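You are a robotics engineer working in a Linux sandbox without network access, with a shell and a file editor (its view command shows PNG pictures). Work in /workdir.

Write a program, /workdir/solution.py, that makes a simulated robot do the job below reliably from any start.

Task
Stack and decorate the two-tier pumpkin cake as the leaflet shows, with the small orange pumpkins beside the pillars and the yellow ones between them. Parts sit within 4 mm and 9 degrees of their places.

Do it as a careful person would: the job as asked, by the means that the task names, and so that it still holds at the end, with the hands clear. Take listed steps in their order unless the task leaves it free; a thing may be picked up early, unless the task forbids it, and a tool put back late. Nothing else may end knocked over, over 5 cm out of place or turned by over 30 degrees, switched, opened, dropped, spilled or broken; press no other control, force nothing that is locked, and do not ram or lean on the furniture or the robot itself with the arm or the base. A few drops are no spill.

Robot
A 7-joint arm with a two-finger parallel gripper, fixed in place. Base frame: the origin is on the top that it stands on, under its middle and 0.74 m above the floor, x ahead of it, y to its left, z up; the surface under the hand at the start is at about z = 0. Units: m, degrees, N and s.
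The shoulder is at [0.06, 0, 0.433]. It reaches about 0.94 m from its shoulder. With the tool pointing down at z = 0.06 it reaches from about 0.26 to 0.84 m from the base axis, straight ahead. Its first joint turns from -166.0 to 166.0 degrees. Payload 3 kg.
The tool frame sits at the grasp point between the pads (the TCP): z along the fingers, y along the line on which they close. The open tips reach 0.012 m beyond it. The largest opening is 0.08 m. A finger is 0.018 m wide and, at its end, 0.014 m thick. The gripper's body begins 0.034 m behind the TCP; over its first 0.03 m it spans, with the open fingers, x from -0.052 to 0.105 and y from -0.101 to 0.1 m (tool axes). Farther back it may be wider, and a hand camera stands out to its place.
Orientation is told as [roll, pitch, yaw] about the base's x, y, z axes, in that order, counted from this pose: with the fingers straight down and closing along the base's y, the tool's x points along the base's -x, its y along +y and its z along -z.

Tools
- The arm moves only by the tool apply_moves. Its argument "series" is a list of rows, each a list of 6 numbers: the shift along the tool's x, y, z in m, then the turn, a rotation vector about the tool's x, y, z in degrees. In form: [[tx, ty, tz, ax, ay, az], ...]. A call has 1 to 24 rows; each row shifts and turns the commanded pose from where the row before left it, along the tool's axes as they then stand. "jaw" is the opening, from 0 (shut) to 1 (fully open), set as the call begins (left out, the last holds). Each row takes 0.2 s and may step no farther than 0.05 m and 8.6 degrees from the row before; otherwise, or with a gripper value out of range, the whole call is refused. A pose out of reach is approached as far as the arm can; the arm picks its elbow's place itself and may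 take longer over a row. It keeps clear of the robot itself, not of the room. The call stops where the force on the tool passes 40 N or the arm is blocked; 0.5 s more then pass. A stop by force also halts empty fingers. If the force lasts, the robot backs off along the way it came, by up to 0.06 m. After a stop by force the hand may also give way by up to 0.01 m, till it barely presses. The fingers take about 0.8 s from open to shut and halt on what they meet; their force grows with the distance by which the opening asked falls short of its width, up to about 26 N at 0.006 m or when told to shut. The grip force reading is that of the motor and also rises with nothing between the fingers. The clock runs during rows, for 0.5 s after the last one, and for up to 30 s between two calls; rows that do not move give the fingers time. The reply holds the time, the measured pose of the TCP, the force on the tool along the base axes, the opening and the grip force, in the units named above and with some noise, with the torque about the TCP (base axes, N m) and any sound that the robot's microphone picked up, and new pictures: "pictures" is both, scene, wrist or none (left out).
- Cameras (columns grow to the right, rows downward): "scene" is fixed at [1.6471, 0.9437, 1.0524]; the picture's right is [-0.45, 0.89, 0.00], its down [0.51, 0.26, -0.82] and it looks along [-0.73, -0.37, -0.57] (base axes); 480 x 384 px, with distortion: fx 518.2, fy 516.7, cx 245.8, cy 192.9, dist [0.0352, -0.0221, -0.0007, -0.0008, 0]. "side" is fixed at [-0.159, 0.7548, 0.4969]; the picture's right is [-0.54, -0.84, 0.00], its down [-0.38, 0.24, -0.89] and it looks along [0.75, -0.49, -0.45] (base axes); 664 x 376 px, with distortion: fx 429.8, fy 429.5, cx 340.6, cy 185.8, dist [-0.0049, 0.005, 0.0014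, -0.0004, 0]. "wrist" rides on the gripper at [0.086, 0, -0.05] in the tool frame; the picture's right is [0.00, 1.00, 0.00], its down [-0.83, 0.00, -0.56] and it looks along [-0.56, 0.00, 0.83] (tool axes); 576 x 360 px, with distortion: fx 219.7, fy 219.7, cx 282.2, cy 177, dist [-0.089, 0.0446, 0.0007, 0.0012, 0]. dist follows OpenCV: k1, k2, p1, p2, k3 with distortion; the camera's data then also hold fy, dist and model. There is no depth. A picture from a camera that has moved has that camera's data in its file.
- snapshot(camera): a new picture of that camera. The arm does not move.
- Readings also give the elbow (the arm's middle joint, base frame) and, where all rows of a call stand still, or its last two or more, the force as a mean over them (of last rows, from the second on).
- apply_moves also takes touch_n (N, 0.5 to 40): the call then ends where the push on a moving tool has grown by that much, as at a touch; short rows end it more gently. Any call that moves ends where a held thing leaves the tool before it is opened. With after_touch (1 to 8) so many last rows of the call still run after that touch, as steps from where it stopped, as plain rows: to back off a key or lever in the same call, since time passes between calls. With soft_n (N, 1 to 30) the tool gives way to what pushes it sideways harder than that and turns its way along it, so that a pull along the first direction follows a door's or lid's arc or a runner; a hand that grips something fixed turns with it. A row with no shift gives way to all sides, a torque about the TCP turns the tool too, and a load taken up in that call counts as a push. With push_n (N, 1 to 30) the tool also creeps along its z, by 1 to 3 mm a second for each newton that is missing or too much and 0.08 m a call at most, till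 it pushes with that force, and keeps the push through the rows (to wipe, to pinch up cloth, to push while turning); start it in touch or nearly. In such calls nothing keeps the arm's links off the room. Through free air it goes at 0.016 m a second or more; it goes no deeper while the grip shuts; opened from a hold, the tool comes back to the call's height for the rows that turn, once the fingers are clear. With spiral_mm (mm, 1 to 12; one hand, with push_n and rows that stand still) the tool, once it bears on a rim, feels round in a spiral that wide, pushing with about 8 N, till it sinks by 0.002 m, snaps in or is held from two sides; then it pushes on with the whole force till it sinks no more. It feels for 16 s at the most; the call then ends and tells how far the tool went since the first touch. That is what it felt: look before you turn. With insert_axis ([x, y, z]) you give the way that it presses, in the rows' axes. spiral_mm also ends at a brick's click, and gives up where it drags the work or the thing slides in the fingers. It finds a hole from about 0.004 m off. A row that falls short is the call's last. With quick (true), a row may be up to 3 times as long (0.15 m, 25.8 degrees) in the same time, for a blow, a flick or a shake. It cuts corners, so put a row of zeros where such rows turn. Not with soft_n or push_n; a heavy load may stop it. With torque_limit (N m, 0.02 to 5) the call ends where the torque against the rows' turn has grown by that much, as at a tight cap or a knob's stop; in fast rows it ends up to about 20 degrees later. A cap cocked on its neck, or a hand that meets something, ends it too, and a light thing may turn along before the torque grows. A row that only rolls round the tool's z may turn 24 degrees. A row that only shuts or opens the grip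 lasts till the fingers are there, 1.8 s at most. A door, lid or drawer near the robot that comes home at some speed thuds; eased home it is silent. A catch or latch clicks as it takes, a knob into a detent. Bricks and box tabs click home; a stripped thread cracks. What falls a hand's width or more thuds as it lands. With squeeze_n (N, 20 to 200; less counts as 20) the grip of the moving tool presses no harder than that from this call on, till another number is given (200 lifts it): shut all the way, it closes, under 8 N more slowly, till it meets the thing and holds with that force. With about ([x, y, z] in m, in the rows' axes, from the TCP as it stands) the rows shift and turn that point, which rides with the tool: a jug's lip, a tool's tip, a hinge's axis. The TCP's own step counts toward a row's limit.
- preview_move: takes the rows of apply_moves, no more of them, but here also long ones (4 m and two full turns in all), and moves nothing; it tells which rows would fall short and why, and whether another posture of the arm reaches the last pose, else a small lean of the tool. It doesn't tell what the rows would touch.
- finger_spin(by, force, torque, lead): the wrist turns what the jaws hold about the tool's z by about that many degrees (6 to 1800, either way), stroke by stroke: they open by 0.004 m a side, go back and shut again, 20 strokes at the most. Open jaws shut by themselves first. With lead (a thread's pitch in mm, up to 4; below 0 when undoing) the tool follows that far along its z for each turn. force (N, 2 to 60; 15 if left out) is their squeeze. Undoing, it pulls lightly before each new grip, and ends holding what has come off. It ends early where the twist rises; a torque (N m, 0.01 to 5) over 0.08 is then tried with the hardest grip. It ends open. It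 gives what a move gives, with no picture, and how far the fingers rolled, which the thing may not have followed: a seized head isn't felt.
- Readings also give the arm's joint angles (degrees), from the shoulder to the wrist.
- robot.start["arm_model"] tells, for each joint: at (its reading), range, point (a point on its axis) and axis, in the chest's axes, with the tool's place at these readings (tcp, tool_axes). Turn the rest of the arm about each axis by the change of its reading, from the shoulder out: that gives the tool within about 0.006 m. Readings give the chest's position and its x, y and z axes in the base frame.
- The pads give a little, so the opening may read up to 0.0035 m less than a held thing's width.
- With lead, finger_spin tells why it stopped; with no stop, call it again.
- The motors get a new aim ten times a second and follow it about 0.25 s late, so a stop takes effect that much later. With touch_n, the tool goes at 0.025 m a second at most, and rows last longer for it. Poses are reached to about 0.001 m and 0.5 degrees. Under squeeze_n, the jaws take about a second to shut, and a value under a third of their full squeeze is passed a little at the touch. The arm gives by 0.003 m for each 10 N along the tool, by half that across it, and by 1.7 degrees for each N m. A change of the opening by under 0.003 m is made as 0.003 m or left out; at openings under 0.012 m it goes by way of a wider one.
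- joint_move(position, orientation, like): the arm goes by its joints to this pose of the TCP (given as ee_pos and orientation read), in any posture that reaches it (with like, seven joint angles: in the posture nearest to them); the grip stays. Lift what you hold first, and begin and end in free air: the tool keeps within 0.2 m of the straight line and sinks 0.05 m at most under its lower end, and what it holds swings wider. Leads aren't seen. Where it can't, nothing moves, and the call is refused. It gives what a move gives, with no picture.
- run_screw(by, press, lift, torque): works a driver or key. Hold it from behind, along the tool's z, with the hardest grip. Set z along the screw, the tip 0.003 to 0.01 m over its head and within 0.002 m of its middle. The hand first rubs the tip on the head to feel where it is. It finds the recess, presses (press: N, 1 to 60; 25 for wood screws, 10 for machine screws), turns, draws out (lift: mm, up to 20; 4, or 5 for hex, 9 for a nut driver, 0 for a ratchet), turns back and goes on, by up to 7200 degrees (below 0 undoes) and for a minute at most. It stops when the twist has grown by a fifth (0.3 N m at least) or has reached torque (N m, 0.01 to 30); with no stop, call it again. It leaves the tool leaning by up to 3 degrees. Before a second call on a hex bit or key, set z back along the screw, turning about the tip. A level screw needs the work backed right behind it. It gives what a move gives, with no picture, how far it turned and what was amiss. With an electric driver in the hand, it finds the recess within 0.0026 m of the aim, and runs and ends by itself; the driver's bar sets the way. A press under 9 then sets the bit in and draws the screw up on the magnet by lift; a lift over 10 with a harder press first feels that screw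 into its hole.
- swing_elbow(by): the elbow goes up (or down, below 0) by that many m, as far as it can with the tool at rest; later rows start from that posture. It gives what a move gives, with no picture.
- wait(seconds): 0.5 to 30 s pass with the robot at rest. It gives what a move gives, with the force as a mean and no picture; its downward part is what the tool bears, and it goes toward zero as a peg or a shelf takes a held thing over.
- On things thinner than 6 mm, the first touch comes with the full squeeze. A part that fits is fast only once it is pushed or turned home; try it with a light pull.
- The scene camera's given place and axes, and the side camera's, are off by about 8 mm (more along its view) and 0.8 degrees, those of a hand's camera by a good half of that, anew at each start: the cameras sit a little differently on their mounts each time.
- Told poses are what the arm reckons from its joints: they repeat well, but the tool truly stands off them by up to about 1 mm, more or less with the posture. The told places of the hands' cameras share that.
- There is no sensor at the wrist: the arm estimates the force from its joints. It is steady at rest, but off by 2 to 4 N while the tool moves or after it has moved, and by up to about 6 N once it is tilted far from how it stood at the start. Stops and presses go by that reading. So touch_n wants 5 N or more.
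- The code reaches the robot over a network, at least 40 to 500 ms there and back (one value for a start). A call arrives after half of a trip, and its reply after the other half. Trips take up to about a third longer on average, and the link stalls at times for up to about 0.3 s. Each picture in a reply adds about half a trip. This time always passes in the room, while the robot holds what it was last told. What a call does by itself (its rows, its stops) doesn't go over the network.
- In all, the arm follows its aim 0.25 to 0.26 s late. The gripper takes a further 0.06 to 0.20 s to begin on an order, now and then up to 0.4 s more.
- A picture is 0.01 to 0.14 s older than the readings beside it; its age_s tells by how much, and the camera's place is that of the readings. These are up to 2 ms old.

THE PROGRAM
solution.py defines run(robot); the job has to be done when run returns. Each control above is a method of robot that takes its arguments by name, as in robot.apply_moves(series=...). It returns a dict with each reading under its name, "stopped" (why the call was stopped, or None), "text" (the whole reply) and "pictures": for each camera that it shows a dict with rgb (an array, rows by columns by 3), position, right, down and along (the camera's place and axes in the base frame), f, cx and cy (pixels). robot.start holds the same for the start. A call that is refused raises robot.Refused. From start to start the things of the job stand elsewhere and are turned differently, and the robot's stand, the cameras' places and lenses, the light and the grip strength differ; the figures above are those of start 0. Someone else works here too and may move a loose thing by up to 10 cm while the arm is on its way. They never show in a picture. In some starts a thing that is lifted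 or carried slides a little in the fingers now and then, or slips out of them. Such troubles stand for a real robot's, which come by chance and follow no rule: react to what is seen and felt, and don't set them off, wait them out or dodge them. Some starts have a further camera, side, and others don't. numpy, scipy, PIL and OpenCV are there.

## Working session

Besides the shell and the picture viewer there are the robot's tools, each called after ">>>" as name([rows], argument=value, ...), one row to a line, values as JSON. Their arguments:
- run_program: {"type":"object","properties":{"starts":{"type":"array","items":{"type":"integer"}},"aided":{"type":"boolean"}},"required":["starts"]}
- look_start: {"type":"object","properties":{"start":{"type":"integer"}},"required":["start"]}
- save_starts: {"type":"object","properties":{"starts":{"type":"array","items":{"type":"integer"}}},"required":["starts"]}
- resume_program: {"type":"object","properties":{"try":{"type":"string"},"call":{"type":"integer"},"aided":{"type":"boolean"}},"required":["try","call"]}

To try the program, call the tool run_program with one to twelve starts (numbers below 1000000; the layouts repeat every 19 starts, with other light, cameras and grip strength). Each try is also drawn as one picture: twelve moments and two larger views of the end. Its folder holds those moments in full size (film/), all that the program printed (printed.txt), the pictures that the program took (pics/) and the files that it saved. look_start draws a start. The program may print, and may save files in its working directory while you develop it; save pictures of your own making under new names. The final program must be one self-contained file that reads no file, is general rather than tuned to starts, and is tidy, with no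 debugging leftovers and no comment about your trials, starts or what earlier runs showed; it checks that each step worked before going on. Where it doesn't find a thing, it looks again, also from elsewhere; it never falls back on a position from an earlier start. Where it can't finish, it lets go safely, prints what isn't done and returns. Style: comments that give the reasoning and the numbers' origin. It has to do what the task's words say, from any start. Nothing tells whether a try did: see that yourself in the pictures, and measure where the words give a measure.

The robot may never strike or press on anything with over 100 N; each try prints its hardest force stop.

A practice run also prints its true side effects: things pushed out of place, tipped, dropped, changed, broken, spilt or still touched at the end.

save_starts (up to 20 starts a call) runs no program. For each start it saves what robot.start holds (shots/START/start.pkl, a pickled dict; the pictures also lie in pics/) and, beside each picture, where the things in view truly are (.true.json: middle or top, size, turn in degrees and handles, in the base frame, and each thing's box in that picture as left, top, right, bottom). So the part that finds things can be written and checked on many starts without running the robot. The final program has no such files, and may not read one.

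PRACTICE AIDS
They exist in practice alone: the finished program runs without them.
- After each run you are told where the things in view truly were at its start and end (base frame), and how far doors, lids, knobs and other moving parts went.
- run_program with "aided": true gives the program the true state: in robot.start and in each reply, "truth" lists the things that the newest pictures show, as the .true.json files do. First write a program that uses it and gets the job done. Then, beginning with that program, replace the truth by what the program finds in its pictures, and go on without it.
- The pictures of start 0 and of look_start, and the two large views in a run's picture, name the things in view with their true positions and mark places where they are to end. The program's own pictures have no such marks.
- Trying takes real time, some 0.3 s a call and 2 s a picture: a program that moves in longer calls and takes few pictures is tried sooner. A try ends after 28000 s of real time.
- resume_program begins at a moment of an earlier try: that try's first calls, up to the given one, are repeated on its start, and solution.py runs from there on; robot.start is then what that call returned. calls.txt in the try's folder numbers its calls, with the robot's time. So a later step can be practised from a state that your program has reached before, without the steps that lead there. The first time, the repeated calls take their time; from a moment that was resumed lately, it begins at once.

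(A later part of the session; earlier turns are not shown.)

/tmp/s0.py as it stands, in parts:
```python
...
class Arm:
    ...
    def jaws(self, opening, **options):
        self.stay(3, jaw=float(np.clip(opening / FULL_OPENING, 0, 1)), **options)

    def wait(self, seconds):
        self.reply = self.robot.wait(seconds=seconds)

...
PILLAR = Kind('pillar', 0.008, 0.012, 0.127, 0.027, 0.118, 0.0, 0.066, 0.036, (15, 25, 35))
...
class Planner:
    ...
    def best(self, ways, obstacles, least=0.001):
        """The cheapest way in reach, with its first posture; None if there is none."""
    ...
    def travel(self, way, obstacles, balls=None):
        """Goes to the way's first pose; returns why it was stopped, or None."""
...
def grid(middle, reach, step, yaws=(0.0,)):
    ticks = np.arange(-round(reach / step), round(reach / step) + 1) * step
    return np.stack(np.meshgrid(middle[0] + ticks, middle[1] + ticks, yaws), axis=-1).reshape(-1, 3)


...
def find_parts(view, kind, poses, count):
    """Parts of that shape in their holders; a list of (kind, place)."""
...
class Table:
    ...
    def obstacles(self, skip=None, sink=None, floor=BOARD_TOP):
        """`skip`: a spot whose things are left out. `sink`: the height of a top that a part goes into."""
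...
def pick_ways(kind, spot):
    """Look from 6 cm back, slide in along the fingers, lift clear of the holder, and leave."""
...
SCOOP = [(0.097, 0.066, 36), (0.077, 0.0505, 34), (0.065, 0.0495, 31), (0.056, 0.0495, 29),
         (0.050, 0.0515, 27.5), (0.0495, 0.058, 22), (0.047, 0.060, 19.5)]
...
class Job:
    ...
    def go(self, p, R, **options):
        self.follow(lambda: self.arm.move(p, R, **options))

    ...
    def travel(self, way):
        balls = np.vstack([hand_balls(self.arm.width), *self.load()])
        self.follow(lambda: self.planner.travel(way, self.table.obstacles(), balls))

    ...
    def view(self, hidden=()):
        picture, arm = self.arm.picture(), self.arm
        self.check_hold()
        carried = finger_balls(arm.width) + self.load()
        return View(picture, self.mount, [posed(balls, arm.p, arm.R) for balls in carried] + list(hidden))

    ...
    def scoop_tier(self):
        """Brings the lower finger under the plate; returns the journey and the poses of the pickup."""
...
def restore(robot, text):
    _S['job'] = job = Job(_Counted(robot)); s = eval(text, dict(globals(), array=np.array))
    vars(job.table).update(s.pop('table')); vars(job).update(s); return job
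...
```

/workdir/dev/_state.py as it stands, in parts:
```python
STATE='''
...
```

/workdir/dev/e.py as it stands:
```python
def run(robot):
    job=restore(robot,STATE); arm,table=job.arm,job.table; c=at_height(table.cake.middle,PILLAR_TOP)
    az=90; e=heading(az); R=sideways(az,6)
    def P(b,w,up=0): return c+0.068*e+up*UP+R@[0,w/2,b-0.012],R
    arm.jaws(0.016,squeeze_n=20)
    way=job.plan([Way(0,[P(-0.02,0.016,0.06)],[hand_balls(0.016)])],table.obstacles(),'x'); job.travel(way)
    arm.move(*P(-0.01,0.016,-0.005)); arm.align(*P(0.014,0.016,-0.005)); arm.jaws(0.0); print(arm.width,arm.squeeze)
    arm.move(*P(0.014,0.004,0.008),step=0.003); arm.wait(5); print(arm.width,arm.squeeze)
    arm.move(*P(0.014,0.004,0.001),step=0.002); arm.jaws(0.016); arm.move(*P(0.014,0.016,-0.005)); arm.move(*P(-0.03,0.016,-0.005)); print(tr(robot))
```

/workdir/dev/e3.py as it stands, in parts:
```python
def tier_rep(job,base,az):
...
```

```bash
cd /workdir; cat dev/e3.py; cat dev/debug.py; cat dev/mkr.sh dev/mk.sh; cat dev/ed.py
```

```text
def tier_rep(job,base,az):
    arm=job.arm; e=heading(az)
    def rep(tag):
        pic=arm.picture(); t=[t for t in arm.reply['truth'] if t['name']=='small cake tier'][0]
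        a=np.radians(t['tilt']); e=unit(at_height(-arm.R[:,2],0)); ax=np.cos(a)*UP-np.sin(a)*e; c=t['centre']-0.021*ax
        f=fit_tier(View(pic,job.mount,[posed(b,arm.p,arm.R) for b in finger_balls(arm.width)]),c,ax,squashed=max(0,1-arm.width/0.054))
        if f: c,ax=f[:2]
        print(tag,'' if f else 'nofit','tilt %.1f roll %.1f yaw %d'%(np.degrees(np.arcsin(-ax@e)),np.degrees(np.arcsin(ax@np.cross(UP,e))),t['yaw']),arm.R.T@(c-arm.p)*1e3,'%.1f/%.1f'%(arm.width*1e3,arm.squeeze),'S' if arm.reply['stopped'] else '',flush=True)
        return (arm.R.T@(c-arm.p))[2]
    return rep
def trials(robot,cases,lift=True):
    global SANDWICH
    job=restore(robot,STATE); arm=job.arm; table=job.table
    base=[table.board.middle]; rep=tier_rep(job,base,0)
    job.check_hold=lambda: None
    best=job.planner.best; cache={}
    def cbest(ways,ob,least=0.001):
        if least!=0.0005: return best(ways,ob,least)
        if not cache: cache[0]=best(ways,ob,least)
        return cache[0]
    job.planner.best=cbest
    def st(): return '%.1f/%.1f%s'%(arm.width*1e3,arm.squeeze,'S' if arm.reply['stopped'] else '')
    for case in cases:
        SCOOP[-1]=(0.047,case[1]/1e3,case[2]); SANDWICH=case[0]/1e3
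        try: journey,poses=job.scoop_tier()
        except Trouble: return
        base[0]=table.board.middle
        o=[case,'over %.1f'%((table.tier-table.board.middle)@heading(journey.azimuth)*1e3)]
        arm.move(*poses[len(SCOOP)],jaw=SANDWICH/.08,squeeze_n=20); o.append(st()); time.sleep(2.5); arm.reply=job.robot.apply_moves(series=[[0.0]*6]); o.append(st())
        print(*o,end=' '); depth=rep('')
        if lift and depth<0.046:
            o=[]; job.held=WELL_HELD._replace(offset=journey.offset)
            for pose in poses[len(SCOOP)+1:-1]: arm.move(*pose,step=0.004,turn=1.5); o.append(st())
            arm.stay(8); o.append(st())
            rep('    '+' '.join(o))
            job.go(*poses[len(SCOOP)+1],step=0.005); job.go(*poses[len(SCOOP)],step=0.003,turn=1.5)
        job.held=None; arm.jaws(0.08,squeeze_n=200)
        for pose in poses[len(SCOOP)-1::-1]: job.go(*pose,step=0.005 if pose is not poses[0] else 0.02,turn=2)
def bench(robot):
    job=restore(robot,STATE); arm=job.arm; table=job.table
    base=[table.cake.middle]; rep=tier_rep(job,base,0); job.check_hold=lambda: None
    def st(): return '%.1f/%.1f%s'%(arm.width*1e3,arm.squeeze,'S'+arm.reply['stopped'][15] if arm.reply['stopped'] else '')
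    pillar=min(table.cake.yaw+np.array([0,120,240]),key=lambda a:abs(wrap(a-150)))
    P=stack_poses(WELL_HELD._replace(middle=np.array([0,-0.028,0.040]),axis=turned('x',3)@[0,1,0]),table.cake,pillar)
    def enter():
        arm.jaws(0.08); job.travel(job.plan([Way(0,[P[-1]],[hand_balls(0.08)])],table.obstacles(),'x'))
        job.go(*P[-2]); job.follow(lambda: arm.align(*P[-3]))
        for i in range(len(P)-4,len(LOWER)-2,-1): job.go(*P[i],step=0.003,turn=1.5)
    def call(rows,**k):
        t=arm.reply['clock']; arm.reply=job.robot.apply_moves(series=rows,**k); return '%.1f:'%(arm.reply['clock']-t)+st()
    return job,arm,P,rep,st,enter,call
def pedestal(robot,cases,scoops=3):
    job=restore(robot,STATE); arm=job.arm; table=job.table; job.check_hold=lambda: None; Z=[0.0]*6
    best=job.planner.best; cache={}
    def cbest(ways,ob,least=0.001):
        if least!=0.0005: return best(ways,ob,least)
        if not cache: cache[0]=best(ways,ob,least)
        return cache[0]
    job.planner.best=cbest
    def st(): return '%.1f/%.1f%s'%(arm.width*1e3,arm.squeeze,'S' if arm.reply['stopped'] else '')
    def call(rows,**k): arm.reply=job.robot.apply_moves(series=rows,**k); return st()
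    def depth():
        t=tr(job.robot); return (arm.R.T@(t['centre']-arm.p))[2]*1e3
    cases=list(cases); less=0
    for s in range(scoops):
        try: journey,poses=job.scoop_tier()
        except Trouble: return
        job.go(*poses[len(SCOOP)])
        while cases:
            w,sq=cases.pop(0); print('%g,%d'%(w-less,sq),call([Z],jaw=(w-less)/80,squeeze_n=sq),call([Z]),end=' '); f=arm.squeeze; d=depth(); print('d%.0f'%d,end=' | ')
            call([Z],jaw=1,squeeze_n=200)
            if f<3: less+=4
            if d>42 or less>4: break
        print()
        for pose in poses[len(SCOOP)-1::-1]: job.go(*pose,step=0.005 if pose is not poses[0] else 0.02,turn=2)
        if not cases or less>4: return


# ---- development wrapper (not part of the final program)
import pickle, sys, time, traceback, warnings
np.set_printoptions(suppress=True, precision=1, linewidth=200)
_log = open('log.txt', 'w'); _all = open('all.txt', 'w'); _S = dict(n=0, calls=0, job=None, truth={})
def L(*a):
    j = _S['job']; print('%5.0f c%d' % (j.arm.reply['clock'], _S['calls']), *a, file=_log, flush=True)
class _Counted:
    def __init__(s, r): s._r = r; s.start = r.start; s.Refused = r.Refused
    def __getattr__(s, n):
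        f = getattr(s._r, n)
        def g(**k):
            r = f(**k); _S['calls'] += 1
            if n != 'snapshot': print(_S['calls'], n[:5], len(k.get('series', [])), 'jaw %.4f' % (k['jaw'] * .08) if 'jaw' in k else '', r['clock'], r['ee_pos'], r['orientation'], r['contact_force'], r['grip_width'], r['grip_force'], (r.get('stopped') or '')[:40], file=_all, flush=True)
            if r.get('stopped'): L('   STOP', n, r['stopped'][:70], r.get('contact_force'))
            for key in ('sound', 'sounds'):
                if r.get(key): L('   SOUND', r[key])
            return r
        return g
_pic = Arm.picture
def _picture(self):
    pic = _pic(self); f = sys._getframe(1); names = []
    while f: names.append(f.f_code.co_name); f = f.f_back
    tag = [n for n in names if n not in ('view', 'look_at', 'w', '<genexpr>', '<lambda>')][0].replace('_', '')
    j = _S['job']; d = dict(pic); del d['rgb']
    d.update(ee_pos=self.p, R=self.R, truth=self.reply.get('truth'), w=self.width, tag=tag, mount=j.mount, png=cv2.imencode('.png', pic['rgb'])[1],
             held=j.held and ((j.held.kind.name, j.held.tip, j.held.axis) if isinstance(j.held, Grip) else tuple(j.held)))
    pickle.dump(d, open(f"s{_S['n']:03d}_{tag}.pkl", 'wb')); _S['n'] += 1; _S['now'] = d['truth'] or []
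    for t in _S['now']:
        if t['name'] in ('large cake tier', 'cake leaflet', 'tier board', 'decoration board', 'small cake tier'):
            o = _S['truth'].get(t['name']); _S['truth'][t['name']] = t
            if o and t['name'] != 'small cake tier' and (np.abs(np.array(o['centre']) - t['centre']).max() > 0.0015 or abs(wrap(o['yaw'] - t['yaw'])) > 1.5):
                L('   CHANGE', t['name'], o['centre'], o['yaw'], '->', t['centre'], t['yaw'])
    return pic
Arm.picture = _picture
_NM = {'pillar': 'cake pillar', 'orange pumpkin': 'small sugar pumpkin', 'yellow pumpkin': 'small sugar pumpkin', 'large pumpkin': 'large sugar pumpkin', 'cinnamon stick': 'cinnamon stick'}
def _near(kind, p):
    c = [t for t in _S.get('now', []) if t['name'] == _NM[kind.name]]
    return min(c, key=lambda t: np.linalg.norm(np.array(t['centre']) - p)) if c else None
def _inhand(j):
    g = j.held; k = g.kind; m = j.arm.p + j.arm.R @ (g.tip + g.axis * (k.top - k.foot) / 2); t = _near(k, m)
    return t and (j.arm.R.T @ (t['centre'] - m) * 1e3, t['tilt'])
def _tier(j):
    t = _S['truth'].get('small cake tier'); return t and (t['centre'], t['yaw'], t['tilt'])
def _placed(j, r, place):
    h = j.table.cake.hole(place) if place.ring else at_height(j.table.cake.middle, 0.2); t = _near(place.kind, h)
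    return t and ((t['centre'] - h)[:2] * 1e3, t['foot_top_z'], t['tilt'])
_after = dict(
    glance=lambda j, r: (j.table.cake, j.table.leaflet), overview=lambda j, r: (j.table.cake.middle * 1e3, j.table.leaflet.middle * 1e3, [len(p) for p in j.table.patches]),
    calibrate=lambda j, r: (j.mount * 1e3, j.table.cake.middle * 1e3, round(j.table.cake.yaw, 1)), locate_cake=lambda j, r: (j.table.cake.middle * 1e3, round(j.table.cake.yaw, 1)),
    look_at_boards=lambda j, r: ([k.name for k in j.missing()], len(j.table.waiting), j.table.tier is not None, 'pics', _S['n']),
    pick=lambda j, r, k: (k.name, j.arm.width, np.round(j.arm.q)), come_over=lambda j, r, p: (_inhand(j), np.round(j.arm.q)), enters=lambda j, r, *a: r or None or 'MISS',
    set_in=_placed, measure_tier=lambda j, r: ((j.table.tier - j.table.board.middle) * 1e3, round(j.table.board.yaw, 1), _tier(j)),
    sight_held_tier=lambda j, r: (j.held.middle * 1e3, j.held.axis * 57.3, round(j.held.offset), j.arm.width, j.arm.squeeze, _tier(j), np.round(j.arm.q)),
    stack_tier=lambda j, r: _tier(j), put_back=lambda j, r: '', back_off=lambda j, r: '')
def _wrap(name, after):
    f = getattr(Job, name)
    def w(self, *a, **k):
        try: r = f(self, *a, **k)
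        except Trouble as e:
            if not getattr(e, 'told', 0): e.told = 1; L('TROUBLE in', name, e, 'pic', _S['n'] - 1); print('TROUBLE', name, e)
            raise
        try: s = after(self, r, *a)
        except Exception as e: s = repr(e)
        if s is not True: L(name, *(s if isinstance(s, tuple) else [s]))
        return r
    setattr(Job, name, w)
for _n, _a in _after.items():
    if hasattr(Job, _n): _wrap(_n, _a)
def run(robot):
    _S['job'] = job = Job(_Counted(robot)); t0 = time.process_time()
    job.run(); L('END cpu %.0f' % (time.process_time() - t0))
for _n in ('PILLAR', 'ORANGE', 'YELLOW', 'LARGE', 'STICK'): _S[globals()[_n].name] = _n
Kind.__repr__ = lambda k: _S[k.name]
def _save(name):
    f = getattr(Job, name)
    def w(self, *a):
        with np.printoptions(precision=7, threshold=99999, suppress=True):
            open(f"state{_S['calls']:03d}_{name}.txt", 'w').write(repr(dict(table=vars(self.table), mount=self.mount, calibrated=self.calibrated, held=self.held, origin=self.origin)))
        return f(self, *a)
    setattr(Job, name, w)
for _n in ('add_part', 'stack_tier', 'take_tier', 'set_in', 'survey', 'sight_held_tier'): _save(_n)
def restore(robot, text):
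    _S['job'] = job = Job(_Counted(robot)); s = eval(text, dict(globals(), array=np.array))
    vars(job.table).update(s.pop('table')); vars(job).update(s); return job
def tr(robot, name='small cake tier'):
    for c in ('wrist', 'scene'):
        o = [t for t in robot.snapshot(camera=c)['truth'] if t['name'] == name]
        if o: return o[0]
# mkr.sh statefile script
cd /workdir; (echo "STATE='''"; cat $1; echo "'''.strip()") > dev/_state.py; sh dev/mk.sh dev/debug.py dev/_state.py $2
cd /workdir; cat src/p1_arm.py src/p0_kit.py src/p2_plan.py src/p3_see.py src/p4_job.py src/p5_run.py "$@" > solution.py; python -m py_compile solution.py
class Ed:
    def __init__(s,n): s.p=f'/workdir/src/{n}.py'; s.s=open(s.p).read()
    def __call__(s,a,b):
        assert s.s.count(a)==1,(s.s.count(a),a)
        s.s=s.s.replace(a,b); open(s.p,'w').write(s.s)
    def between(s,a,b,new):
        i=s.s.index(a); j=s.s.index(b,i) if b else len(s.s); s.s=s.s[:i]+new+s.s[j:]; open(s.p,'w').write(s.s)
```

View /workdir/start0/pics/000_scene.png

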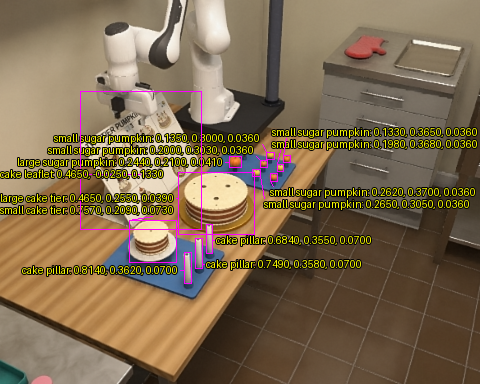

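```bash
cd /workdir/runs; for d in $(ls | awk '$1>="112" && $1<"138"'); do echo "== $d $(wc -l < $d/printed.txt) $(wc -c < $d/printed.txt)"; done | paste - - - ; ls 137_start11 | head; cat 137_start11/printed.txt | cut -c1-400 | head -20
```

```text
== 112_start0 14 1485	== 113_start5 15 1796	== 114_start5 16 1816
== 115_start5 11 1163	== 116_start5 19 2034	== 117_start2 20 1780
== 118_start11 16 785	== 119_start11 13 1326	== 120_start11 20 1014
== 121_start11 6 476	== 122_start2 21 2504	== 123_start2 9 1307
== 124_start11 4 552	== 125_start11 8 543	== 126_start11 22 976
== 127_start11 11 728	== 128_start11 10 589	== 129_start11 11 1031
== 130_start11 18 853	== 131_start11 3 306	== 132_start11 11 599
== 133_start2 10 698	== 134_start0 3 191	== 135_start12 3 189
== 136_start0 4 597	== 137_start11 6 514	
all.txt
calls.txt
film
film.png
log.txt
printed.txt
solution.py
free 1.4:62.0/0.0 1.4:62.0/0.1 1.4:62.0/0.1 1.6:62.0/0.0 1.3:62.0/0.0 1.6:62.0/0.1
62 1.4:62.2/0.4 1.4:62.0/0.6 1.3:62.0/0.7 1.4:62.0/0.4 1.5:62.0/0.9 1.3:62.0/0.5
56 1.3:56.0/1.0 1.6:56.2/0.9 1.4:56.2/0.8 1.6:56.0/0.3 1.6:56.0/0.4 1.3:56.0/0.7
53 1.4:51.6/2.2S1 1.7:51.6/2.4 1.5:51.8/1.8 1.6:53.2/0.7 1.6:51.8/2.4S1 1.6:53.2/1.1
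51 1.5:49.2/4.2S1 1.6:49.4/3.1S1 1.7:50.4/3.1S1 1.6:50.0/2.8S1 1.6:50.6/2.2S1 1.5:49.8/2.6S1
50 1.7:50.2/1.4 1.4:48.0/3.7S1 1.5:48.6/3.6S1 1.5:48.8/2.7S1 1.4:48.8/2.0S1 1.4:48.2/2.4S1
```

```bash
cd /workdir/runs; for d in 118_start11 119_start11 120_start11 126_start11 127_start11 128_start11 130_start11 132_start11 136_start0; do echo "== $d"; awk '/^def run\(robot\)/{n++} n==3' $d/solution.py | cut -c1-230 | tail -9; cut -c1-260 $d/printed.txt | head -14; done
```

```text
== 118_start11
        go(*a,**k)
        if abs(arm.R[2,1])>0.7: base[0]=table.board.middle if apart(arm.p,table.board.middle)<0.2 else table.cake.middle; rep('g')
    job.go=go2
    job.check_hold=lambda: None
    journey,poses=job.scoop_tier()
    arm.jaws(0.0505); rep('closed')
    job.held=WELL_HELD._replace(offset=journey.offset)
    for pose in poses[len(SCOOP)+1:]: job.go(*pose,step=0.004,turn=1.5)
    for i in range(3): arm.stay(5); rep('wait')
Traceback (most recent call last):
  File "solution.py", line 1863, in run
    journey,poses=job.scoop_tier()
                  ~~~~~~~~~~~~~~^^
  File "solution.py", line 1413, in scoop_tier
    self.overhang_tier(azimuth)
    ~~~~~~~~~~~~~~~~~~^^^^^^^^^
  File "solution.py", line 1379, in overhang_tier
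    way = self.plan(push_ways(table.tier, goal), table.obstacles(skip=table.board.middle), 'the small tier')
  File "solution.py", line 1125, in plan
== 119_start11
        go(*a,**k)
        if abs(arm.R[2,1])>0.7: base[0]=table.board.middle if apart(arm.p,table.board.middle)<0.2 else table.cake.middle; rep('g')
    job.go=go2
    job.check_hold=lambda: None
    journey,poses=job.scoop_tier()
    arm.jaws(0.0505); rep('closed')
    job.held=WELL_HELD._replace(offset=journey.offset)
    for pose in poses[len(SCOOP)+1:]: job.go(*pose,step=0.004,turn=1.5)
    for i in range(3): arm.stay(5); rep('wait')
g  out 10.0 z 52.0 tilt -0.1/0 roll -0.2 yaw -169 pitch 33.9 rel [ 0.1 -1.3 50.1] 79.8/0.0 sq 0.00
g  out 10.0 z 52.3 tilt -0.2/0 roll -0.3 yaw -169 pitch 30.9 rel [-0.5 -9.1 40.9] 79.8/0.0 sq 0.00
g  out 10.0 z 52.2 tilt -0.2/0 roll -0.3 yaw -169 pitch 28.9 rel [ -0.9 -14.7  34.5] 79.8/0.1 sq 0.00
g  out 9.1 z 52.5 tilt -0.1/0 roll -0.4 yaw -169 pitch 27.8 rel [ -0.6 -19.6  31.1] 79.8/0.0 sq 0.00
g  out 7.1 z 55.7 tilt 5.4/5 roll -0.1 yaw -169 pitch 20.9 rel [ -0.6 -28.2  35. ] 80.0/0.7 sq 0.00
g  out 5.8 z 57.7 tilt 9.8/10 roll 0.3 yaw -169 pitch 18.1 rel [ -0.9 -33.7  36.7] 80.0/0.6 sq 0.00
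closed  out 2.6 z 61.1 tilt 21.1/21 roll 0.4 yaw -171 pitch 18.0 rel [ -0.7 -29.2  38.2] 49.6/2.6 sq 0.11
g  out 1.7 z 67.9 tilt 19.8/20 roll 0.2 yaw -171 pitch 15.2 rel [ -0.7 -30.   38.2] 49.8/3.2 sq 0.12
g  out 1.0 z 92.4 tilt 19.6/19 roll 0.1 yaw -171 pitch 14.5 rel [ -0.6 -30.1  38.4] 49.8/3.1 sq 0.12
g  out 1.6 z 191.4 tilt 22.5/23 roll 0.0 yaw -171 pitch 14.5 rel [ -0.6 -31.9  38.3] 49.8/3.9 sq 0.13
wait  out 1.7 z 191.4 tilt 22.5/23 roll 0.1 yaw -171 pitch 14.5 rel [ -0.4 -32.   38.2] 49.8/3.7 sq 0.13
wait  out 1.7 z 191.3 tilt 22.6/23 roll 0.1 yaw -171 pitch 14.5 rel [ -0.5 -32.   38.2] 49.8/4.1 sq 0.13
wait  out 1.7 z 191.4 tilt 22.5/23 roll 0.0 yaw -171 pitch 14.5 rel [ -0.4 -32.   38.2] 49.8/4.2 sq 0.13
== 120_start11
        for i in range(3): arm.stay(); o.append(st())
        job.held=WELL_HELD._replace(offset=journey.offset)
        for pose in poses[len(SCOOP)+1:-1]: arm.move(*pose,step=0.004,turn=1.5); o.append(st())
        for i in range(3): arm.stay(5); o.append(st())
        print(*o); rep('   ')
        job.go(*poses[len(SCOOP)+1],step=0.005); job.go(*poses[len(SCOOP)],step=0.003,turn=1.5)
        job.held=None; arm.jaws(0.08)
        for pose in poses[len(SCOOP)-1::-1]: job.go(*pose,step=0.005 if pose is not poses[0] else 0.02,turn=2)
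ASKED=(48.5,48.5,48.5,47,47,50.5,50.5)
48.5 over 8.5 1.7 48.4/1.3S 48.6/1.0 48.6/1.5 48.6/1.5 48.2/0.1 48.2/0.1 48.2/0.0 48.2/0.0 48.2/0.0
     out -69.5 z 35.9 tilt 20.6/23 roll -9.4 yaw -175 pitch 14.1 rel [ -2.7 -68.2 120.2] 48.2/0.0 sq 0.06
TROUBLE measure_tier the small tier is not on its pedestal
Traceback (most recent call last):
  File "solution.py", line 1870, in run
    journey,poses=job.scoop_tier(); base[0]=table.board.middle
                  ~~~~~~~~~~~~~~^^
  File "solution.py", line 1412, in scoop_tier
    self.measure_tier()
    ~~~~~~~~~~~~~~~~~^^
== 126_start11
    def after(): return ' '.join('%.1f/%.1f'%(r['grip_width']*1e3,r['grip_force']) for r in [job.robot.wait(seconds=0.5) for _ in range(3)])
    def opened(w=80): call([Z],jaw=J(w),squeeze_n=200)
    print('1row',call([Z],jaw=J(46)),after()); print(arm.reply['text'][:600]); opened()
    print('move',call([M],jaw=J(46)),after()); opened(); call([N])
    print('quick',call([M],jaw=J(46),quick=True),after()); opened(); call([N])
    print('sq20',call([Z],jaw=J(46),squeeze_n=20),after()); opened()
    print('two',call([Z],jaw=J(56)),call([Z],jaw=J(46)),after()); opened()
    print('1row',call([Z],jaw=J(46)),after()); opened()
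    print('1row44',call([Z],jaw=J(44)),after()); rep(''); opened()
1row 1.7:44.4/4.9S1 46.4/2.4 46.4/2.6 46.4/2.8
clock: 584.5
ee_pos: [0.486, 0.242, 0.1868]
orientation: [70.2, -0.1, 59.7]
contact_force: [1.2, 0.4, 1.3]
mean force: [0.62, 0.86, 2.01]
moment: [-0.54, -0.43, 0.07]
grip_width: 0.0444
grip_force: 4.9
joint angles: [9.5, 44.5, 4.0, 100.9, 38.5, 95.2, -65.5]
elbow: [0.3352, 0.0519, 0.6009]
joints allow a turn about the tool's z of: [190.0, -190.0]
chest position: [-0.0, 0.0002, 0.433]
chest axes: [[1.0, 0.0, 0.0], [0.0, 1.0, 0.0], [0.0, 0.0, 1.0]]
== 127_start11
def run(robot):
    job,arm,P,rep,st,enter,call=bench(robot); Z=[0.0]*6; M=[0.0002,0,0,0,0,0]; N=[-0.0002,0,0,0,0,0]
    enter(); J=lambda mm: mm/80
    def after(): return ' '.join('%.1f/%.1f'%(r['grip_width']*1e3,r['grip_force']) for r in [job.robot.wait(seconds=0.5) for _ in range(2)])
    def opened(w=80): call([Z],jaw=J(w),squeeze_n=200)
    for w0,w in ((80,45),(80,45),(60,45),(60,45),(56,45),(56,45),(60,44),(60,44),(64,44),(80,44)):
        opened(w0); print(w0,w,call([Z],jaw=J(w),squeeze_n=20),after(),call([M]),call([N]))
    rep(''); opened()
80 45 3.3:45.6/6.6 45.6/6.9 45.6/7.1 4.1:45.6/6.3 1.2:45.6/6.9
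80 45 3.4:45.6/6.1 45.6/6.9 45.6/6.1 4.0:45.6/6.7 1.2:45.6/5.9
60 45 2.4:45.6/5.4 45.6/6.8 45.6/6.4 4.0:45.6/6.5 1.2:45.6/6.2
60 45 2.5:45.0/0.9S1 45.4/2.5 45.4/2.3 4.0:45.4/2.0 1.2:45.4/1.5
56 45 1.8:38.4/14.0S1 44.4/2.3 44.4/2.2 4.0:44.4/3.0 1.2:44.4/2.1
56 45 1.7:43.8/4.0S1 43.6/2.9 43.6/3.2 4.1:43.6/3.2 1.1:43.6/2.8
60 44 1.7:44.2/4.5 44.0/2.3 44.0/2.4 3.9:44.0/3.0S1 1.1:43.8/2.2
60 44 2.0:44.2/3.4 44.2/2.2 44.2/2.7 4.0:44.2/2.7 1.2:44.2/1.9
64 44 2.2:44.4/2.6 44.4/2.3 44.4/2.3 4.0:44.4/2.3 1.1:44.4/2.4
80 44 3.2:43.8/2.6S1 43.6/2.4 43.6/2.7 4.1:43.6/2.9 1.2:43.6/2.4
  out -6.4 tilt 23.9 roll 0.2 yaw -176 p 20.9 rel [  0.5 -29.   46.1] 43.6/2.5 sq 0.22
== 128_start11
    enter(); J=lambda mm: mm/80
    def after(n):
        o=[]
        for _ in range(n): t=arm.reply['clock']; arm.reply=job.robot.wait(seconds=0.5); o.append('%.1f:'%(arm.reply['clock']-t)+st())
        return ' '.join(o)
    def opened(w=80): call([Z],jaw=J(w),squeeze_n=200)
    for sq in (20,20,20,20,20,20,200,200,200):
        opened(); call([N]); print(sq,call([M],jaw=J(45),squeeze_n=sq),after(3))
    rep(''); opened()
20 1.7:58.0/0.0 1.4:45.6/6.6 1.5:45.6/6.2 1.5:45.6/6.5
20 1.7:61.6/0.4 1.4:45.8/6.4 1.5:45.8/6.5 1.4:45.8/6.2
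20 1.7:59.6/0.1 1.5:45.2/6.8 1.4:45.2/6.6 1.5:45.2/7.3
20 1.6:58.0/0.1 1.5:45.2/7.1 1.4:45.2/6.8 1.4:45.2/6.6
20 1.7:62.0/0.6 1.4:45.8/6.8 1.4:45.6/6.3 1.5:45.6/6.6
20 1.6:60.6/0.9 1.5:45.2/6.7 1.4:45.2/7.2 1.5:45.2/6.9
200 1.9:44.8/1.2S1 1.4:45.2/2.3 1.4:45.2/2.9 1.4:45.2/2.2
200 1.8:45.6/1.0S1 1.5:44.6/2.6 1.4:44.6/2.6 1.5:44.6/2.5
200 1.1:45.6/3.9 1.5:45.2/1.6 1.4:45.2/1.7 1.4:45.2/2.6
  out -6.2 tilt 24.4 roll 0.6 yaw -176 p 20.1 rel [ -0.4 -29.2  43.3] 45.2/1.8 sq 0.20
== 130_start11
    f=find_parts(job.view(),PILLAR,grid(spot,0.006,0.003),1); poses=[(p+f[0][1]-spot,R) for p,R in way.poses]
    job.go(*poses[1]); job.go(*poses[2],step=0.008)
    def st(): return '%.1f/%.1f%s'%(arm.width*1e3,arm.squeeze,'S' if arm.reply['stopped'] else '')
    def call(rows,**k):
        t=arm.reply['clock']; arm.reply=job.robot.apply_moves(series=rows,**k); return '%.1f:'%(arm.reply['clock']-t)+st()
    for sq in (200,20):
      for w in (17,16.5,16,15.5,15,14.5,14,13,12):
        call([Z],jaw=30/80,squeeze_n=sq); print(sq,w,call([Z],jaw=w/80),call([Z]),call([Z]))
    call([Z],jaw=30/80)
200 17 1.4:17.0/0.1 1.1:17.0/0.0 1.2:17.0/0.0
200 16.5 1.5:17.0/0.1 1.2:17.0/0.0 1.2:17.0/0.0
200 16 1.5:16.0/0.0 1.2:16.0/0.1 1.1:16.0/0.0
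200 15.5 1.3:16.0/0.1 1.2:16.0/0.1 1.1:16.0/0.0
200 15 1.3:15.2/0.6 1.1:15.2/0.4 1.2:15.2/0.9
200 14.5 1.4:14.6/39.0 1.0:14.6/40.1S 1.1:14.6/40.6
200 14 1.4:14.8/17.4 1.1:14.8/17.3 1.2:14.8/17.1
200 13 1.8:14.8/17.8 1.1:14.8/17.4 1.2:14.8/17.5
200 12 1.5:14.6/23.1 1.2:14.6/23.5 1.1:14.6/23.0
20 17 1.7:16.6/0.0 1.2:16.6/0.2 1.2:16.6/0.0
20 16.5 1.6:19.0/0.1 1.1:16.0/0.1 1.2:16.0/0.1
20 16 1.9:16.2/0.0 1.2:16.2/0.1 1.1:16.2/0.1
20 15.5 1.7:15.6/0.1 1.2:15.6/0.0 1.1:15.6/0.0
20 15 1.7:15.6/0.1 1.2:15.6/0.0 1.1:15.6/0.1
== 132_start11
    def opened(w=80): call([Z],jaw=J(w),squeeze_n=200)
    res=[]
    for w in np.arange(43.0,45.7,0.2):
        opened(); call([Z],jaw=J(w)); res.append((arm.width*1e3-w,w))
    print(*['%.1f:%.1f'%(w,e) for e,w in res])
    w=max(r for r in res if 43.5<r[1]+r[0]<45.1)[1]; enter()
    for i in range(10):
        print('%.1f'%w,call([Z],jaw=J(w)),call([Z]),call([Z])); f=arm.squeeze; opened()
        if f<3.5: w-=4
43.0:0.0 43.2:-0.2 43.4:-0.4 43.6:0.4 43.8:0.2 44.0:-0.0 44.2:-0.2 44.4:-0.4 44.6:0.4 44.8:0.2 45.0:-0.0 45.2:-0.2 45.4:-0.4 45.6:0.4
43.6 1.9:43.8/0.0S1 1.3:43.6/1.1S1 1.1:44.0/3.3
39.6 1.9:36.4/28.8S1 1.6:39.2/3.1 1.1:39.2/2.8
35.6 1.9:34.8/9.5S1 1.1:34.8/9.3 1.2:34.8/9.2
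35.6 1.8:34.8/9.6S1 1.1:34.8/9.4 1.2:34.8/9.6
35.6 1.5:36.4/5.5 1.2:36.4/6.2 1.2:36.4/6.4
35.6 1.7:35.6/10.1 0.7:35.2/8.5S1 1.2:35.2/8.3
35.6 1.8:34.8/8.7S1 1.1:34.8/8.6 1.2:34.8/8.8
35.6 2.0:35.8/1.9S1 1.1:35.2/2.8S1 1.2:35.2/3.4
31.6 1.8:31.8/0.2S1 1.2:30.4/28.3S1 1.7:31.4/3.7
31.6 1.6:32.2/3.0 1.2:32.0/2.5 1.1:32.0/3.2
== 136_start0
    journey,poses=job.scoop_tier(); job.go(*poses[len(SCOOP)])
    def st(): return '%.1f:%.1f/%.1f%s'%(arm.reply['clock']-t0,arm.width*1e3,arm.squeeze,'S' if arm.reply['stopped'] else '')
    t0=arm.reply['clock']; arm.reply=robot.apply_moves(series=[Z],jaw=44/80); o=[st()]
    for i in range(8): arm.reply=robot.swing_elbow(by=0.0); o.append(st())
    print(*o); o=[]
    for i in range(14): arm.reply=robot.wait(seconds=0.5); o.append(st())
    print(*o); o=[]
    for i in range(14): arm.reply=robot.apply_moves(series=[Z]); o.append(st())
    print(*o)
['stopped', 'text', 'every row is in reach', 'truth', 'pictures'] every row is in reach
2.0:45.0/5.3 3.0:45.0/5.4 3.9:45.0/5.0 4.9:45.0/5.3 5.9:45.0/5.9 6.9:45.0/4.5 7.9:45.0/4.8 8.9:45.0/5.6 9.8:45.0/5.4
11.0:45.0/4.9 12.2:45.0/5.3 13.4:45.0/5.6 14.6:45.0/5.0 15.7:45.0/5.4 16.9:45.0/5.4 18.1:45.0/5.6 19.3:45.0/5.1 20.5:45.0/5.0 21.6:45.0/5.2 22.8:45.0/4.9 24.0:45.0/5.2 25.2:45.0/5.5 26.4:45.0/5.3
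27.3:45.0/4.9 28.2:45.0/5.3 29.0:45.0/5.1 29.9:45.0/4.8 30.8:45.0/5.7 31.7:45.0/4.8 32.5:45.0/4.8 33.4:45.0/5.2 34.3:45.0/5.2 35.2:45.0/5.9 36.1:45.0/5.5 37.0:45.0/5.5 37.9:45.0/5.0 38.8:45.0/5.5
```

```bash
cd /workdir/runs; for d in 129_start11 131_start11 133_start2 134_start0 135_start12; do echo "== $d"; awk '/^def run\(robot\)/{n++} n==3' $d/solution.py | cut -c1-230 | tail -7; cut -c1-330 $d/printed.txt | head -12; done; grep -n -A6 "jaw 0.0450" 138_start0/all.txt | cut -c1-200
```

```text
== 129_start11
def run(robot):
    trials(robot,[(45,60,19.5)]*7)
(45, 60, 19.5) over 8.5 60.4/0.1 44.8/5.3   tilt 19.2 roll -0.3 yaw -171 [ -0.3 -26.8  39.3] 44.8/5.2 
    45.0/6.5 45.0/6.8 45.0/6.4  tilt 14.5 roll 0.2 yaw -170 [  0.3 -27.4  39.1] 45.0/6.0 
(45, 60, 19.5) over 8.8 60.2/0.0 45.0/5.5   tilt 19.3 roll -0.0 yaw -169 [  0.4 -26.9  42.2] 45.0/4.8 
    45.2/5.9 45.2/6.0 45.2/6.2  tilt 14.3 roll -0.0 yaw -168 [  0.8 -27.5  41.7] 45.2/6.7 
(45, 60, 19.5) over 9.4 60.8/0.2 44.4/5.2   tilt 19.1 roll 0.0 yaw -169 [  0.  -27.1  39.1] 44.4/5.9 
    44.8/7.2 44.8/7.1 44.8/6.9  tilt 14.9 roll -0.0 yaw -168 [  0.4 -27.7  39. ] 44.8/6.7 
(45, 60, 19.5) over 7.9 56.8/0.7 45.2/5.7   tilt 18.8 roll -0.0 yaw -168 [  1.4 -26.6  39.9] 45.2/5.6 
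    45.4/5.7 45.4/6.2 45.4/5.4  tilt 14.6 roll 0.2 yaw -167 [  1.4 -27.4  40. ] 45.4/5.9 
(45, 60, 19.5) over 8.6 57.8/0.5 45.2/1.4   tilt 19.0 roll 0.7 yaw -168 [  0.7 -27.   42.6] 45.2/1.4 
    45.8/4.3 44.8/0.1S 44.8/0.0 nofit tilt 27.0 roll -0.0 yaw -143 [-28.4 -67.6 117.1] 44.8/0.1 
TROUBLE measure_tier the small tier is not on its pedestal
== 131_start11
def run(robot):
    trials(robot,[(45,60,19.5)]*12,lift=False)
(45, 60, 19.5) over 8.6 60.4/0.7 45.2/4.2   tilt 19.0 roll 0.5 yaw -170 [ -0.5 -27.1  38.6] 45.2/5.4 
(45, 60, 19.5) over 9.1 60.6/0.3 45.4/1.7   tilt 19.2 roll 1.0 yaw -169 [ -0.2 -26.8  42.2] 45.2/1.8 
(45, 60, 19.5) over 6.2 60.4/0.6 45.2/1.2   tilt 19.0 roll 0.8 yaw -169 [  1.2 -26.8  44.6] 45.2/1.4 
== 133_start2
    o=[]
    for i in range(8): opened(); o.append(call([M if i%2 else N],jaw=J(13))); call([Z])
    print(*o); enter(); w=44
    for i,w0 in enumerate([80,78,76,74,72,70]*3):
        opened(w0); print(w0,w,call([Z],jaw=J(w)),call([Z]),end=' | ' if i%2==0 else '\n')
        if arm.squeeze<3.5: w-=4
        if w<35: break
1.3:12.6/0.1 1.3:12.6/0.1 1.4:12.6/0.0 1.3:13.3/0.0 1.4:12.9/0.0 1.3:12.6/0.1 1.4:13.3/0.0 1.3:12.6/0.0
80 44 1.2:45.9/6.7 0.9:45.6/6.7 | 78 44 1.3:45.6/6.7 0.8:45.6/6.6
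76 44 1.2:45.6/6.4 0.9:45.6/6.6 | 74 44 1.2:45.6/6.4 0.9:45.6/6.2
72 44 1.1:45.6/6.6 0.8:45.2/6.6 | 70 44 1.2:45.6/7.1 0.9:45.2/6.5
80 44 1.3:45.9/6.3 0.8:45.6/6.3 | 78 44 1.0:45.6/6.7 0.8:45.6/6.2
76 44 1.2:45.6/6.7 0.9:45.6/6.8 | 74 44 1.3:45.6/6.1 0.8:45.6/5.4
72 44 1.1:45.6/7.0 0.8:45.2/7.1 | 70 44 1.7:45.2/7.3 0.9:45.2/6.9
80 44 1.3:45.6/6.1 0.8:45.6/6.3 | 78 44 1.2:45.6/6.7 0.8:45.6/6.1
76 44 1.2:45.6/6.7 0.8:45.6/6.8 | 74 44 1.2:45.6/7.0 0.8:45.6/6.5
72 44 1.2:45.6/6.8 0.9:45.2/6.2 | 70 44 1.1:45.6/7.0 0.8:45.2/6.9
== 134_start0
def run(robot): pedestal(robot,[(44,200)]*10)
44,200 46.1/5.0 45.0/4.9 d38 | 44,200 40.0/1.1S 44.6/2.3 d44 | 
40,200 41.4/5.5 41.8/6.1 d39 | 40,200 42.1/5.9 41.8/6.8 d42 | 40,200 41.8/6.4 41.4/6.6 d45 | 
40,200 42.1/6.2 40.3/1.5S d41 | 
== 135_start12
def run(robot): pedestal(robot,[(44,200)]*10)
44,200 45.6/5.2 45.2/5.5 d38 | 44,200 45.2/5.6 45.2/4.8 d42 | 
44,200 45.6/5.8 45.2/5.0 d38 | 44,200 45.6/5.3 45.2/4.9 d42 | 
44,200 45.2/5.6 45.2/5.0 d39 | 44,200 45.6/5.4 45.2/5.0 d42 | 
24:24 apply 1 jaw 0.0450 424.4 [0.733, 0.1931, 0.0961] [70.7, 0.0, -57.0] [1.6, -1.6, -2.7] 0.0536 13.6 
25-25 wait 0  426.6 [0.7328, 0.193, 0.0962] [70.6, 0.1, -57.0] [1.1, -2.5, -3.0] 0.0454 2.4 
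26-26 apply 3  427.9 [0.7323, 0.1926, 0.1044] [72.8, -0.2, -57.1] [1.2, -2.0, -4.9] 0.0461 3.9 
27-27 apply 8  430.3 [0.7328, 0.1937, 0.1263] [76.0, -0.1, -56.7] [1.9, -1.8, -5.6] 0.0461 3.6 
28-28 apply 1  431.2 [0.7326, 0.1935, 0.1262] [76.1, -0.2, -56.7] [1.7, -2.0, -5.7] 0.0461 3.6 
29-29 apply 11  434.3 [0.7319, 0.193, 0.2257] [76.0, -0.2, -56.7] [0.9, -2.5, -6.0] 0.0461 3.8 
30-30 joint 0  435.2 [0.7321, 0.1924, 0.2394] [76.0, -0.2, -56.7] [0.7, -2.2, -6.3] 0.0461 4.0 
```

```bash
cd /workdir; cp dev/e3.py dev/e.py; cat >> dev/e.py <<'E'
def run(robot):
    job=restore(robot,STATE); arm=job.arm; table=job.table; job.check_hold=lambda: None; Z=[0.0]*6
    rep=tier_rep(job,None,0)
    journey,poses=job.scoop_tier(); job.go(*poses[len(SCOOP)]); rep('before')
    t=arm.reply['clock']; arm.reply=job.robot.finger_spin(by=-6,force=5,lead=-0.1)
    print('%.1f'%(arm.reply['clock']-t),[l for l in arm.reply['text'].split('\n') if not l.startswith(('chest','elbow','joint','moment'))])
    arm.wait(1); print(arm.width,arm.squeeze)
    rep('after')
E
sh dev/mkr.sh runs/092_start11/state248_take_tier.txt dev/e.py
```

```text
(no output)
```

>>> resume_program(try="092_start11", call=248, aided=true)

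```text
start 11: the program ran to its end; ended at 538 s after 29 calls; force stops 0; side effects: cake upper broken; cake upper is still touched; picture: runs/142_start11/film.png
truly, at the start (base frame, m): cake pillar middle [0.687, 0.38, 0.07], turned -169.0 degrees; cake pillar middle [0.751, 0.393, 0.07], turned -169.0 degrees; cake pillar middle [0.814, 0.406, 0.07], turned -169.0 degrees; small sugar pumpkin middle [0.223, 0.401, 0.036], turned -174.0 degrees; small sugar pumpkin middle [0.158, 0.394, 0.036], turned -174.0 degrees; small sugar pumpkin middle [0.165, 0.329, 0.036], turned -174.0 degrees; small sugar pumpkin middle [0.23, 0.336, 0.036], turned -174.0 degrees; small sugar pumpkin middle [0.093, 0.387, 0.036], turned -174.0 degrees; small sugar pumpkin middle [0.1, 0.322, 0.036], turned -174.0 degrees; small cake tier middle [0.781, 0.246, 0.073], turned -169.0 degrees; large sugar pumpkin middle [0.215, 0.239, 0.041], turned -174.0 degrees; cinnamon stick middle [0.13, 0.23, 0.032], turned -174.0 degrees; large cake tier middle [0.465, 0.255, 0.039], turned -180.0 degrees; cake leaflet middle [0.449, -0.026, 0.133], turned 178.0 degrees
truly, at the end (base frame, m): cake pillar middle [0.465, 0.21, 0.07], turned -46.0 degrees; cake pillar middle [0.505, 0.278, 0.07], turned -113.0 degrees; cake pillar middle [0.426, 0.278, 0.07], turned -121.0 degrees; small sugar pumpkin middle [0.465, 0.174, 0.08], turned 6.0 degrees; small sugar pumpkin middle [0.536, 0.214, 0.08], turned 81.0 degrees; small sugar pumpkin middle [0.394, 0.295, 0.08], turned 172.0 degrees; small sugar pumpkin middle [0.465, 0.336, 0.08], turned -164.0 degrees; small sugar pumpkin middle [0.536, 0.295, 0.08], turned 147.0 degrees; small sugar pumpkin middle [0.394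, 0.214, 0.08], turned 66.0 degrees; small cake tier middle [0.789, 0.255, 0.072], turned -169.0 degrees; large sugar pumpkin middle [0.215, 0.239, 0.041], turned -174.0 degrees; cinnamon stick middle [0.13, 0.23, 0.032], turned -174.0 degrees; tier board middle [0.774, 0.281, 0.026], turned -169.0 degrees; large cake tier middle [0.465, 0.255, 0.039], turned -180.0 degrees; cake leaflet middle [0.449, -0.026, 0.133], turned 178.0 degrees
before  tilt 6.9 roll -0.2 yaw -169 [  0.8 -30.   37.9] 80.0/0.7 
7.7 ['clock: 534.7', 'ee_pos: [0.7587, 0.2254, 0.097]', 'orientation: [70.2, -5.5, -46.6]', 'contact_force: [6.4, 1.3, 0.8]', 'mean force: [6.44, 1.63, 0.54]', 'grip_width: 0.0504', 'grip_force: 1.1', 'fingers rolled: -6.0', 'strokes: 1']
0.0504 0.5
after  tilt 17.7 roll -4.6 yaw -169 [  1.7 -31.1  48. ] 50.4/0.3
```

```bash
cd /workdir; awk '/^def run\(robot\)/{n++} n==3' runs/130_start11/solution.py | head -8 | cut -c1-250; tail -5 runs/130_start11/printed.txt; head -3 runs/130_start11/calls.txt; ls runs/092_start11/state* | head -4; ls runs/092_start2/state* | head -4;  ls runs/092_start0/state* | head -4; grep -n "14.5\|0.0145" runs/130_start11/calls.txt | head -3; grep -A3 "jaw 0.0145" runs/130_start11/all.txt | cut -c1-200
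```

```text
def run(robot):
    job=restore(robot,STATE); arm=job.arm; table=job.table; Z=[0.0]*6
    spot=[s for k,s in table.waiting if k is PILLAR][0]
    way=job.planner.best(pick_ways(PILLAR,spot),table.obstacles(skip=spot)); arm.jaws(0.036); job.travel(way)
    f=find_parts(job.view(),PILLAR,grid(spot,0.006,0.003),1); poses=[(p+f[0][1]-spot,R) for p,R in way.poses]
    job.go(*poses[1]); job.go(*poses[2],step=0.008)
    def st(): return '%.1f/%.1f%s'%(arm.width*1e3,arm.squeeze,'S' if arm.reply['stopped'] else '')
    def call(rows,**k):
20 15 1.7:15.6/0.1 1.2:15.6/0.0 1.1:15.6/0.1
20 14.5 1.8:15.6/0.2 1.1:15.6/0.0 1.2:15.6/0.1
20 14 1.7:14.8/17.1 1.2:14.8/16.9 1.1:14.8/17.0
20 13 2.2:14.8/16.5 1.1:14.8/17.4 1.1:14.8/17.5
20 12 2.2:14.8/16.6 1.2:14.8/17.2 1.1:14.8/17.1
1 3.0 s joint_move
2 4.1 s apply_moves
3 8.5 s joint_move
runs/092_start11/state000_survey.txt
runs/092_start11/state014_add_part.txt
runs/092_start11/state022_set_in.txt
runs/092_start11/state038_add_part.txt
runs/092_start2/state000_survey.txt
runs/092_start2/state016_add_part.txt
runs/092_start2/state024_set_in.txt
runs/092_start2/state040_add_part.txt
runs/092_start0/state000_survey.txt
runs/092_start0/state014_add_part.txt
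runs/092_start0/state022_set_in.txt
runs/092_start0/state036_add_part.txt
27 apply 1 jaw 0.0145 125.0 [0.7504, 0.3913, 0.1186] [0.0, -14.8, 75.2] [0.5, -0.5, 1.5] 0.0146 39.0 
28 apply 1  126.0 [0.7504, 0.3913, 0.1186] [0.0, -14.8, 75.2] [0.5, -0.7, 1.5] 0.0146 40.1 stopped in row 1: the held thing left th
29 apply 1  127.1 [0.7504, 0.3913, 0.1186] [0.0, -14.8, 75.2] [0.6, -0.6, 1.5] 0.0146 40.6 
30 apply 1 jaw 0.0300 128.5 [0.7504, 0.3913, 0.1186] [0.0, -14.8, 75.2] [0.5, -0.5, 1.6] 0.0296 0.0 
--
63 apply 1 jaw 0.0145 173.4 [0.7504, 0.3913, 0.1183] [0.0, -14.8, 75.2] [0.8, -0.6, 1.4] 0.0156 0.2 
64 apply 1  174.5 [0.7504, 0.3913, 0.1183] [0.0, -14.8, 75.2] [0.6, -0.6, 1.5] 0.0156 0.0 
65 apply 1  175.7 [0.7504, 0.3913, 0.1183] [0.0, -14.8, 75.2] [0.7, -0.6, 1.5] 0.0156 0.1 
66 apply 1 jaw 0.0300 177.1 [0.7504, 0.3913, 0.1183] [0.0, -14.8, 75.2] [0.7, -0.6, 1.5] 0.0296 0.0 
```

```bash
cd /workdir; cat >> dev/e3.py <<'E'
def at_part(robot,kind):
    job=restore(robot,STATE); arm=job.arm; table=job.table
    spot=[s for k,s in table.waiting if k is kind][0]
    way=job.planner.best(pick_ways(kind,spot),table.obstacles(skip=spot)); arm.jaws(kind.opening); job.travel(way)
    f=find_parts(job.view(),kind,grid(spot,0.006,0.003),1); poses=[(p+f[0][1]-spot,R) for p,R in way.poses]
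    job.go(*poses[1]); job.go(*poses[2],step=0.008)
    def call(rows,**k): arm.reply=job.robot.apply_moves(series=rows,**k); return '%.0f%s'%(arm.squeeze,'S' if arm.reply['stopped'] else '')
    return job,arm,call
E
cp dev/e3.py dev/e.py; cat >> dev/e.py <<'E'
def run(robot):
    job,arm,call=at_part(robot,PILLAR); Z=[0.0]*6
    for w in (15,14.5,14,13,11):
        o=[]
        for i in range(14):
            call([Z],jaw=(30+i%7)/80,squeeze_n=200); o.append(call([Z],jaw=w/80)+','+call([Z]*3))
        print(w,'%.1f'%(arm.width*1e3),*o)
    call([Z],jaw=30/80)
E
sh dev/mkr.sh runs/092_start11/state014_add_part.txt dev/e.py
```

```text
(no output)
```

>>> resume_program(try="092_start11", call=14, aided=true)

```text
start 11: the program ran to its end; ended at 361 s after 216 calls; force stops 0; side effects: none; picture: runs/143_start11/film.png
truly, at the start (base frame, m): cake pillar middle [0.687, 0.38, 0.07], turned -169.0 degrees; cake pillar middle [0.751, 0.393, 0.07], turned -169.0 degrees; cake pillar middle [0.814, 0.406, 0.07], turned -169.0 degrees; small sugar pumpkin middle [0.223, 0.401, 0.036], turned -174.0 degrees; small sugar pumpkin middle [0.158, 0.394, 0.036], turned -174.0 degrees; small sugar pumpkin middle [0.165, 0.329, 0.036], turned -174.0 degrees; small sugar pumpkin middle [0.23, 0.336, 0.036], turned -174.0 degrees; small sugar pumpkin middle [0.093, 0.387, 0.036], turned -174.0 degrees; small sugar pumpkin middle [0.1, 0.322, 0.036], turned -174.0 degrees; small cake tier middle [0.781, 0.246, 0.073], turned -169.0 degrees; large sugar pumpkin middle [0.215, 0.239, 0.041], turned -174.0 degrees; cinnamon stick middle [0.13, 0.23, 0.032], turned -174.0 degrees; large cake tier middle [0.465, 0.255, 0.039], turned -180.0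 degrees; cake leaflet middle [0.449, -0.026, 0.133], turned 178.0 degrees
truly, at the end (base frame, m): cake pillar middle [0.687, 0.38, 0.07], turned -169.0 degrees; cake pillar middle [0.752, 0.393, 0.07], turned -166.0 degrees; cake pillar middle [0.814, 0.406, 0.07], turned -169.0 degrees; small sugar pumpkin middle [0.223, 0.401, 0.036], turned -174.0 degrees; small sugar pumpkin middle [0.158, 0.394, 0.036], turned -174.0 degrees; small sugar pumpkin middle [0.165, 0.329, 0.036], turned -174.0 degrees; small sugar pumpkin middle [0.23, 0.336, 0.036], turned -174.0 degrees; small sugar pumpkin middle [0.093, 0.387, 0.036], turned -174.0 degrees; small sugar pumpkin middle [0.1, 0.322, 0.036], turned -174.0 degrees; small cake tier middle [0.78, 0.246, 0.073], turned -169.0 degrees; large sugar pumpkin middle [0.215, 0.239, 0.041], turned -174.0 degrees; cinnamon stick middle [0.13, 0.23, 0.032], turned -174.0 degrees; tier board middle [0.774, 0.281, 0.026], turned -169.0 degrees; large cake tier middle [0.465, 0.255, 0.039], turned -180.0 degrees
15 15.2 2,2 1,0 0,0 0,0 0,0 0,0 0,0 0,0 0,0 0,0 0,0 0,0 0,0 0,0
14.5 15.2 40S,40 38,40S 39,41S 13,40S 14,13 18,17 17,17 17,17 17,17 17,17 17,17 17,17 16,17 17,17
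14 15.2 17,18 17,17 17,17 17,18 17,17 17,17 17,18 17,18 17,17 17,17 18,17 17,17 17,17 17,17
13 15.0 18,17 17,17 18,18 17,17 18,17 17,18 17,17 18,18 17,17 18,18 17,18 17,17 18,18 17,17
11 14.8 27,26 29,30 26,26 26,26 29,29 26,26 27,27 30,29 29,29 27,26 27,26 30,30 30,30 26,27
```

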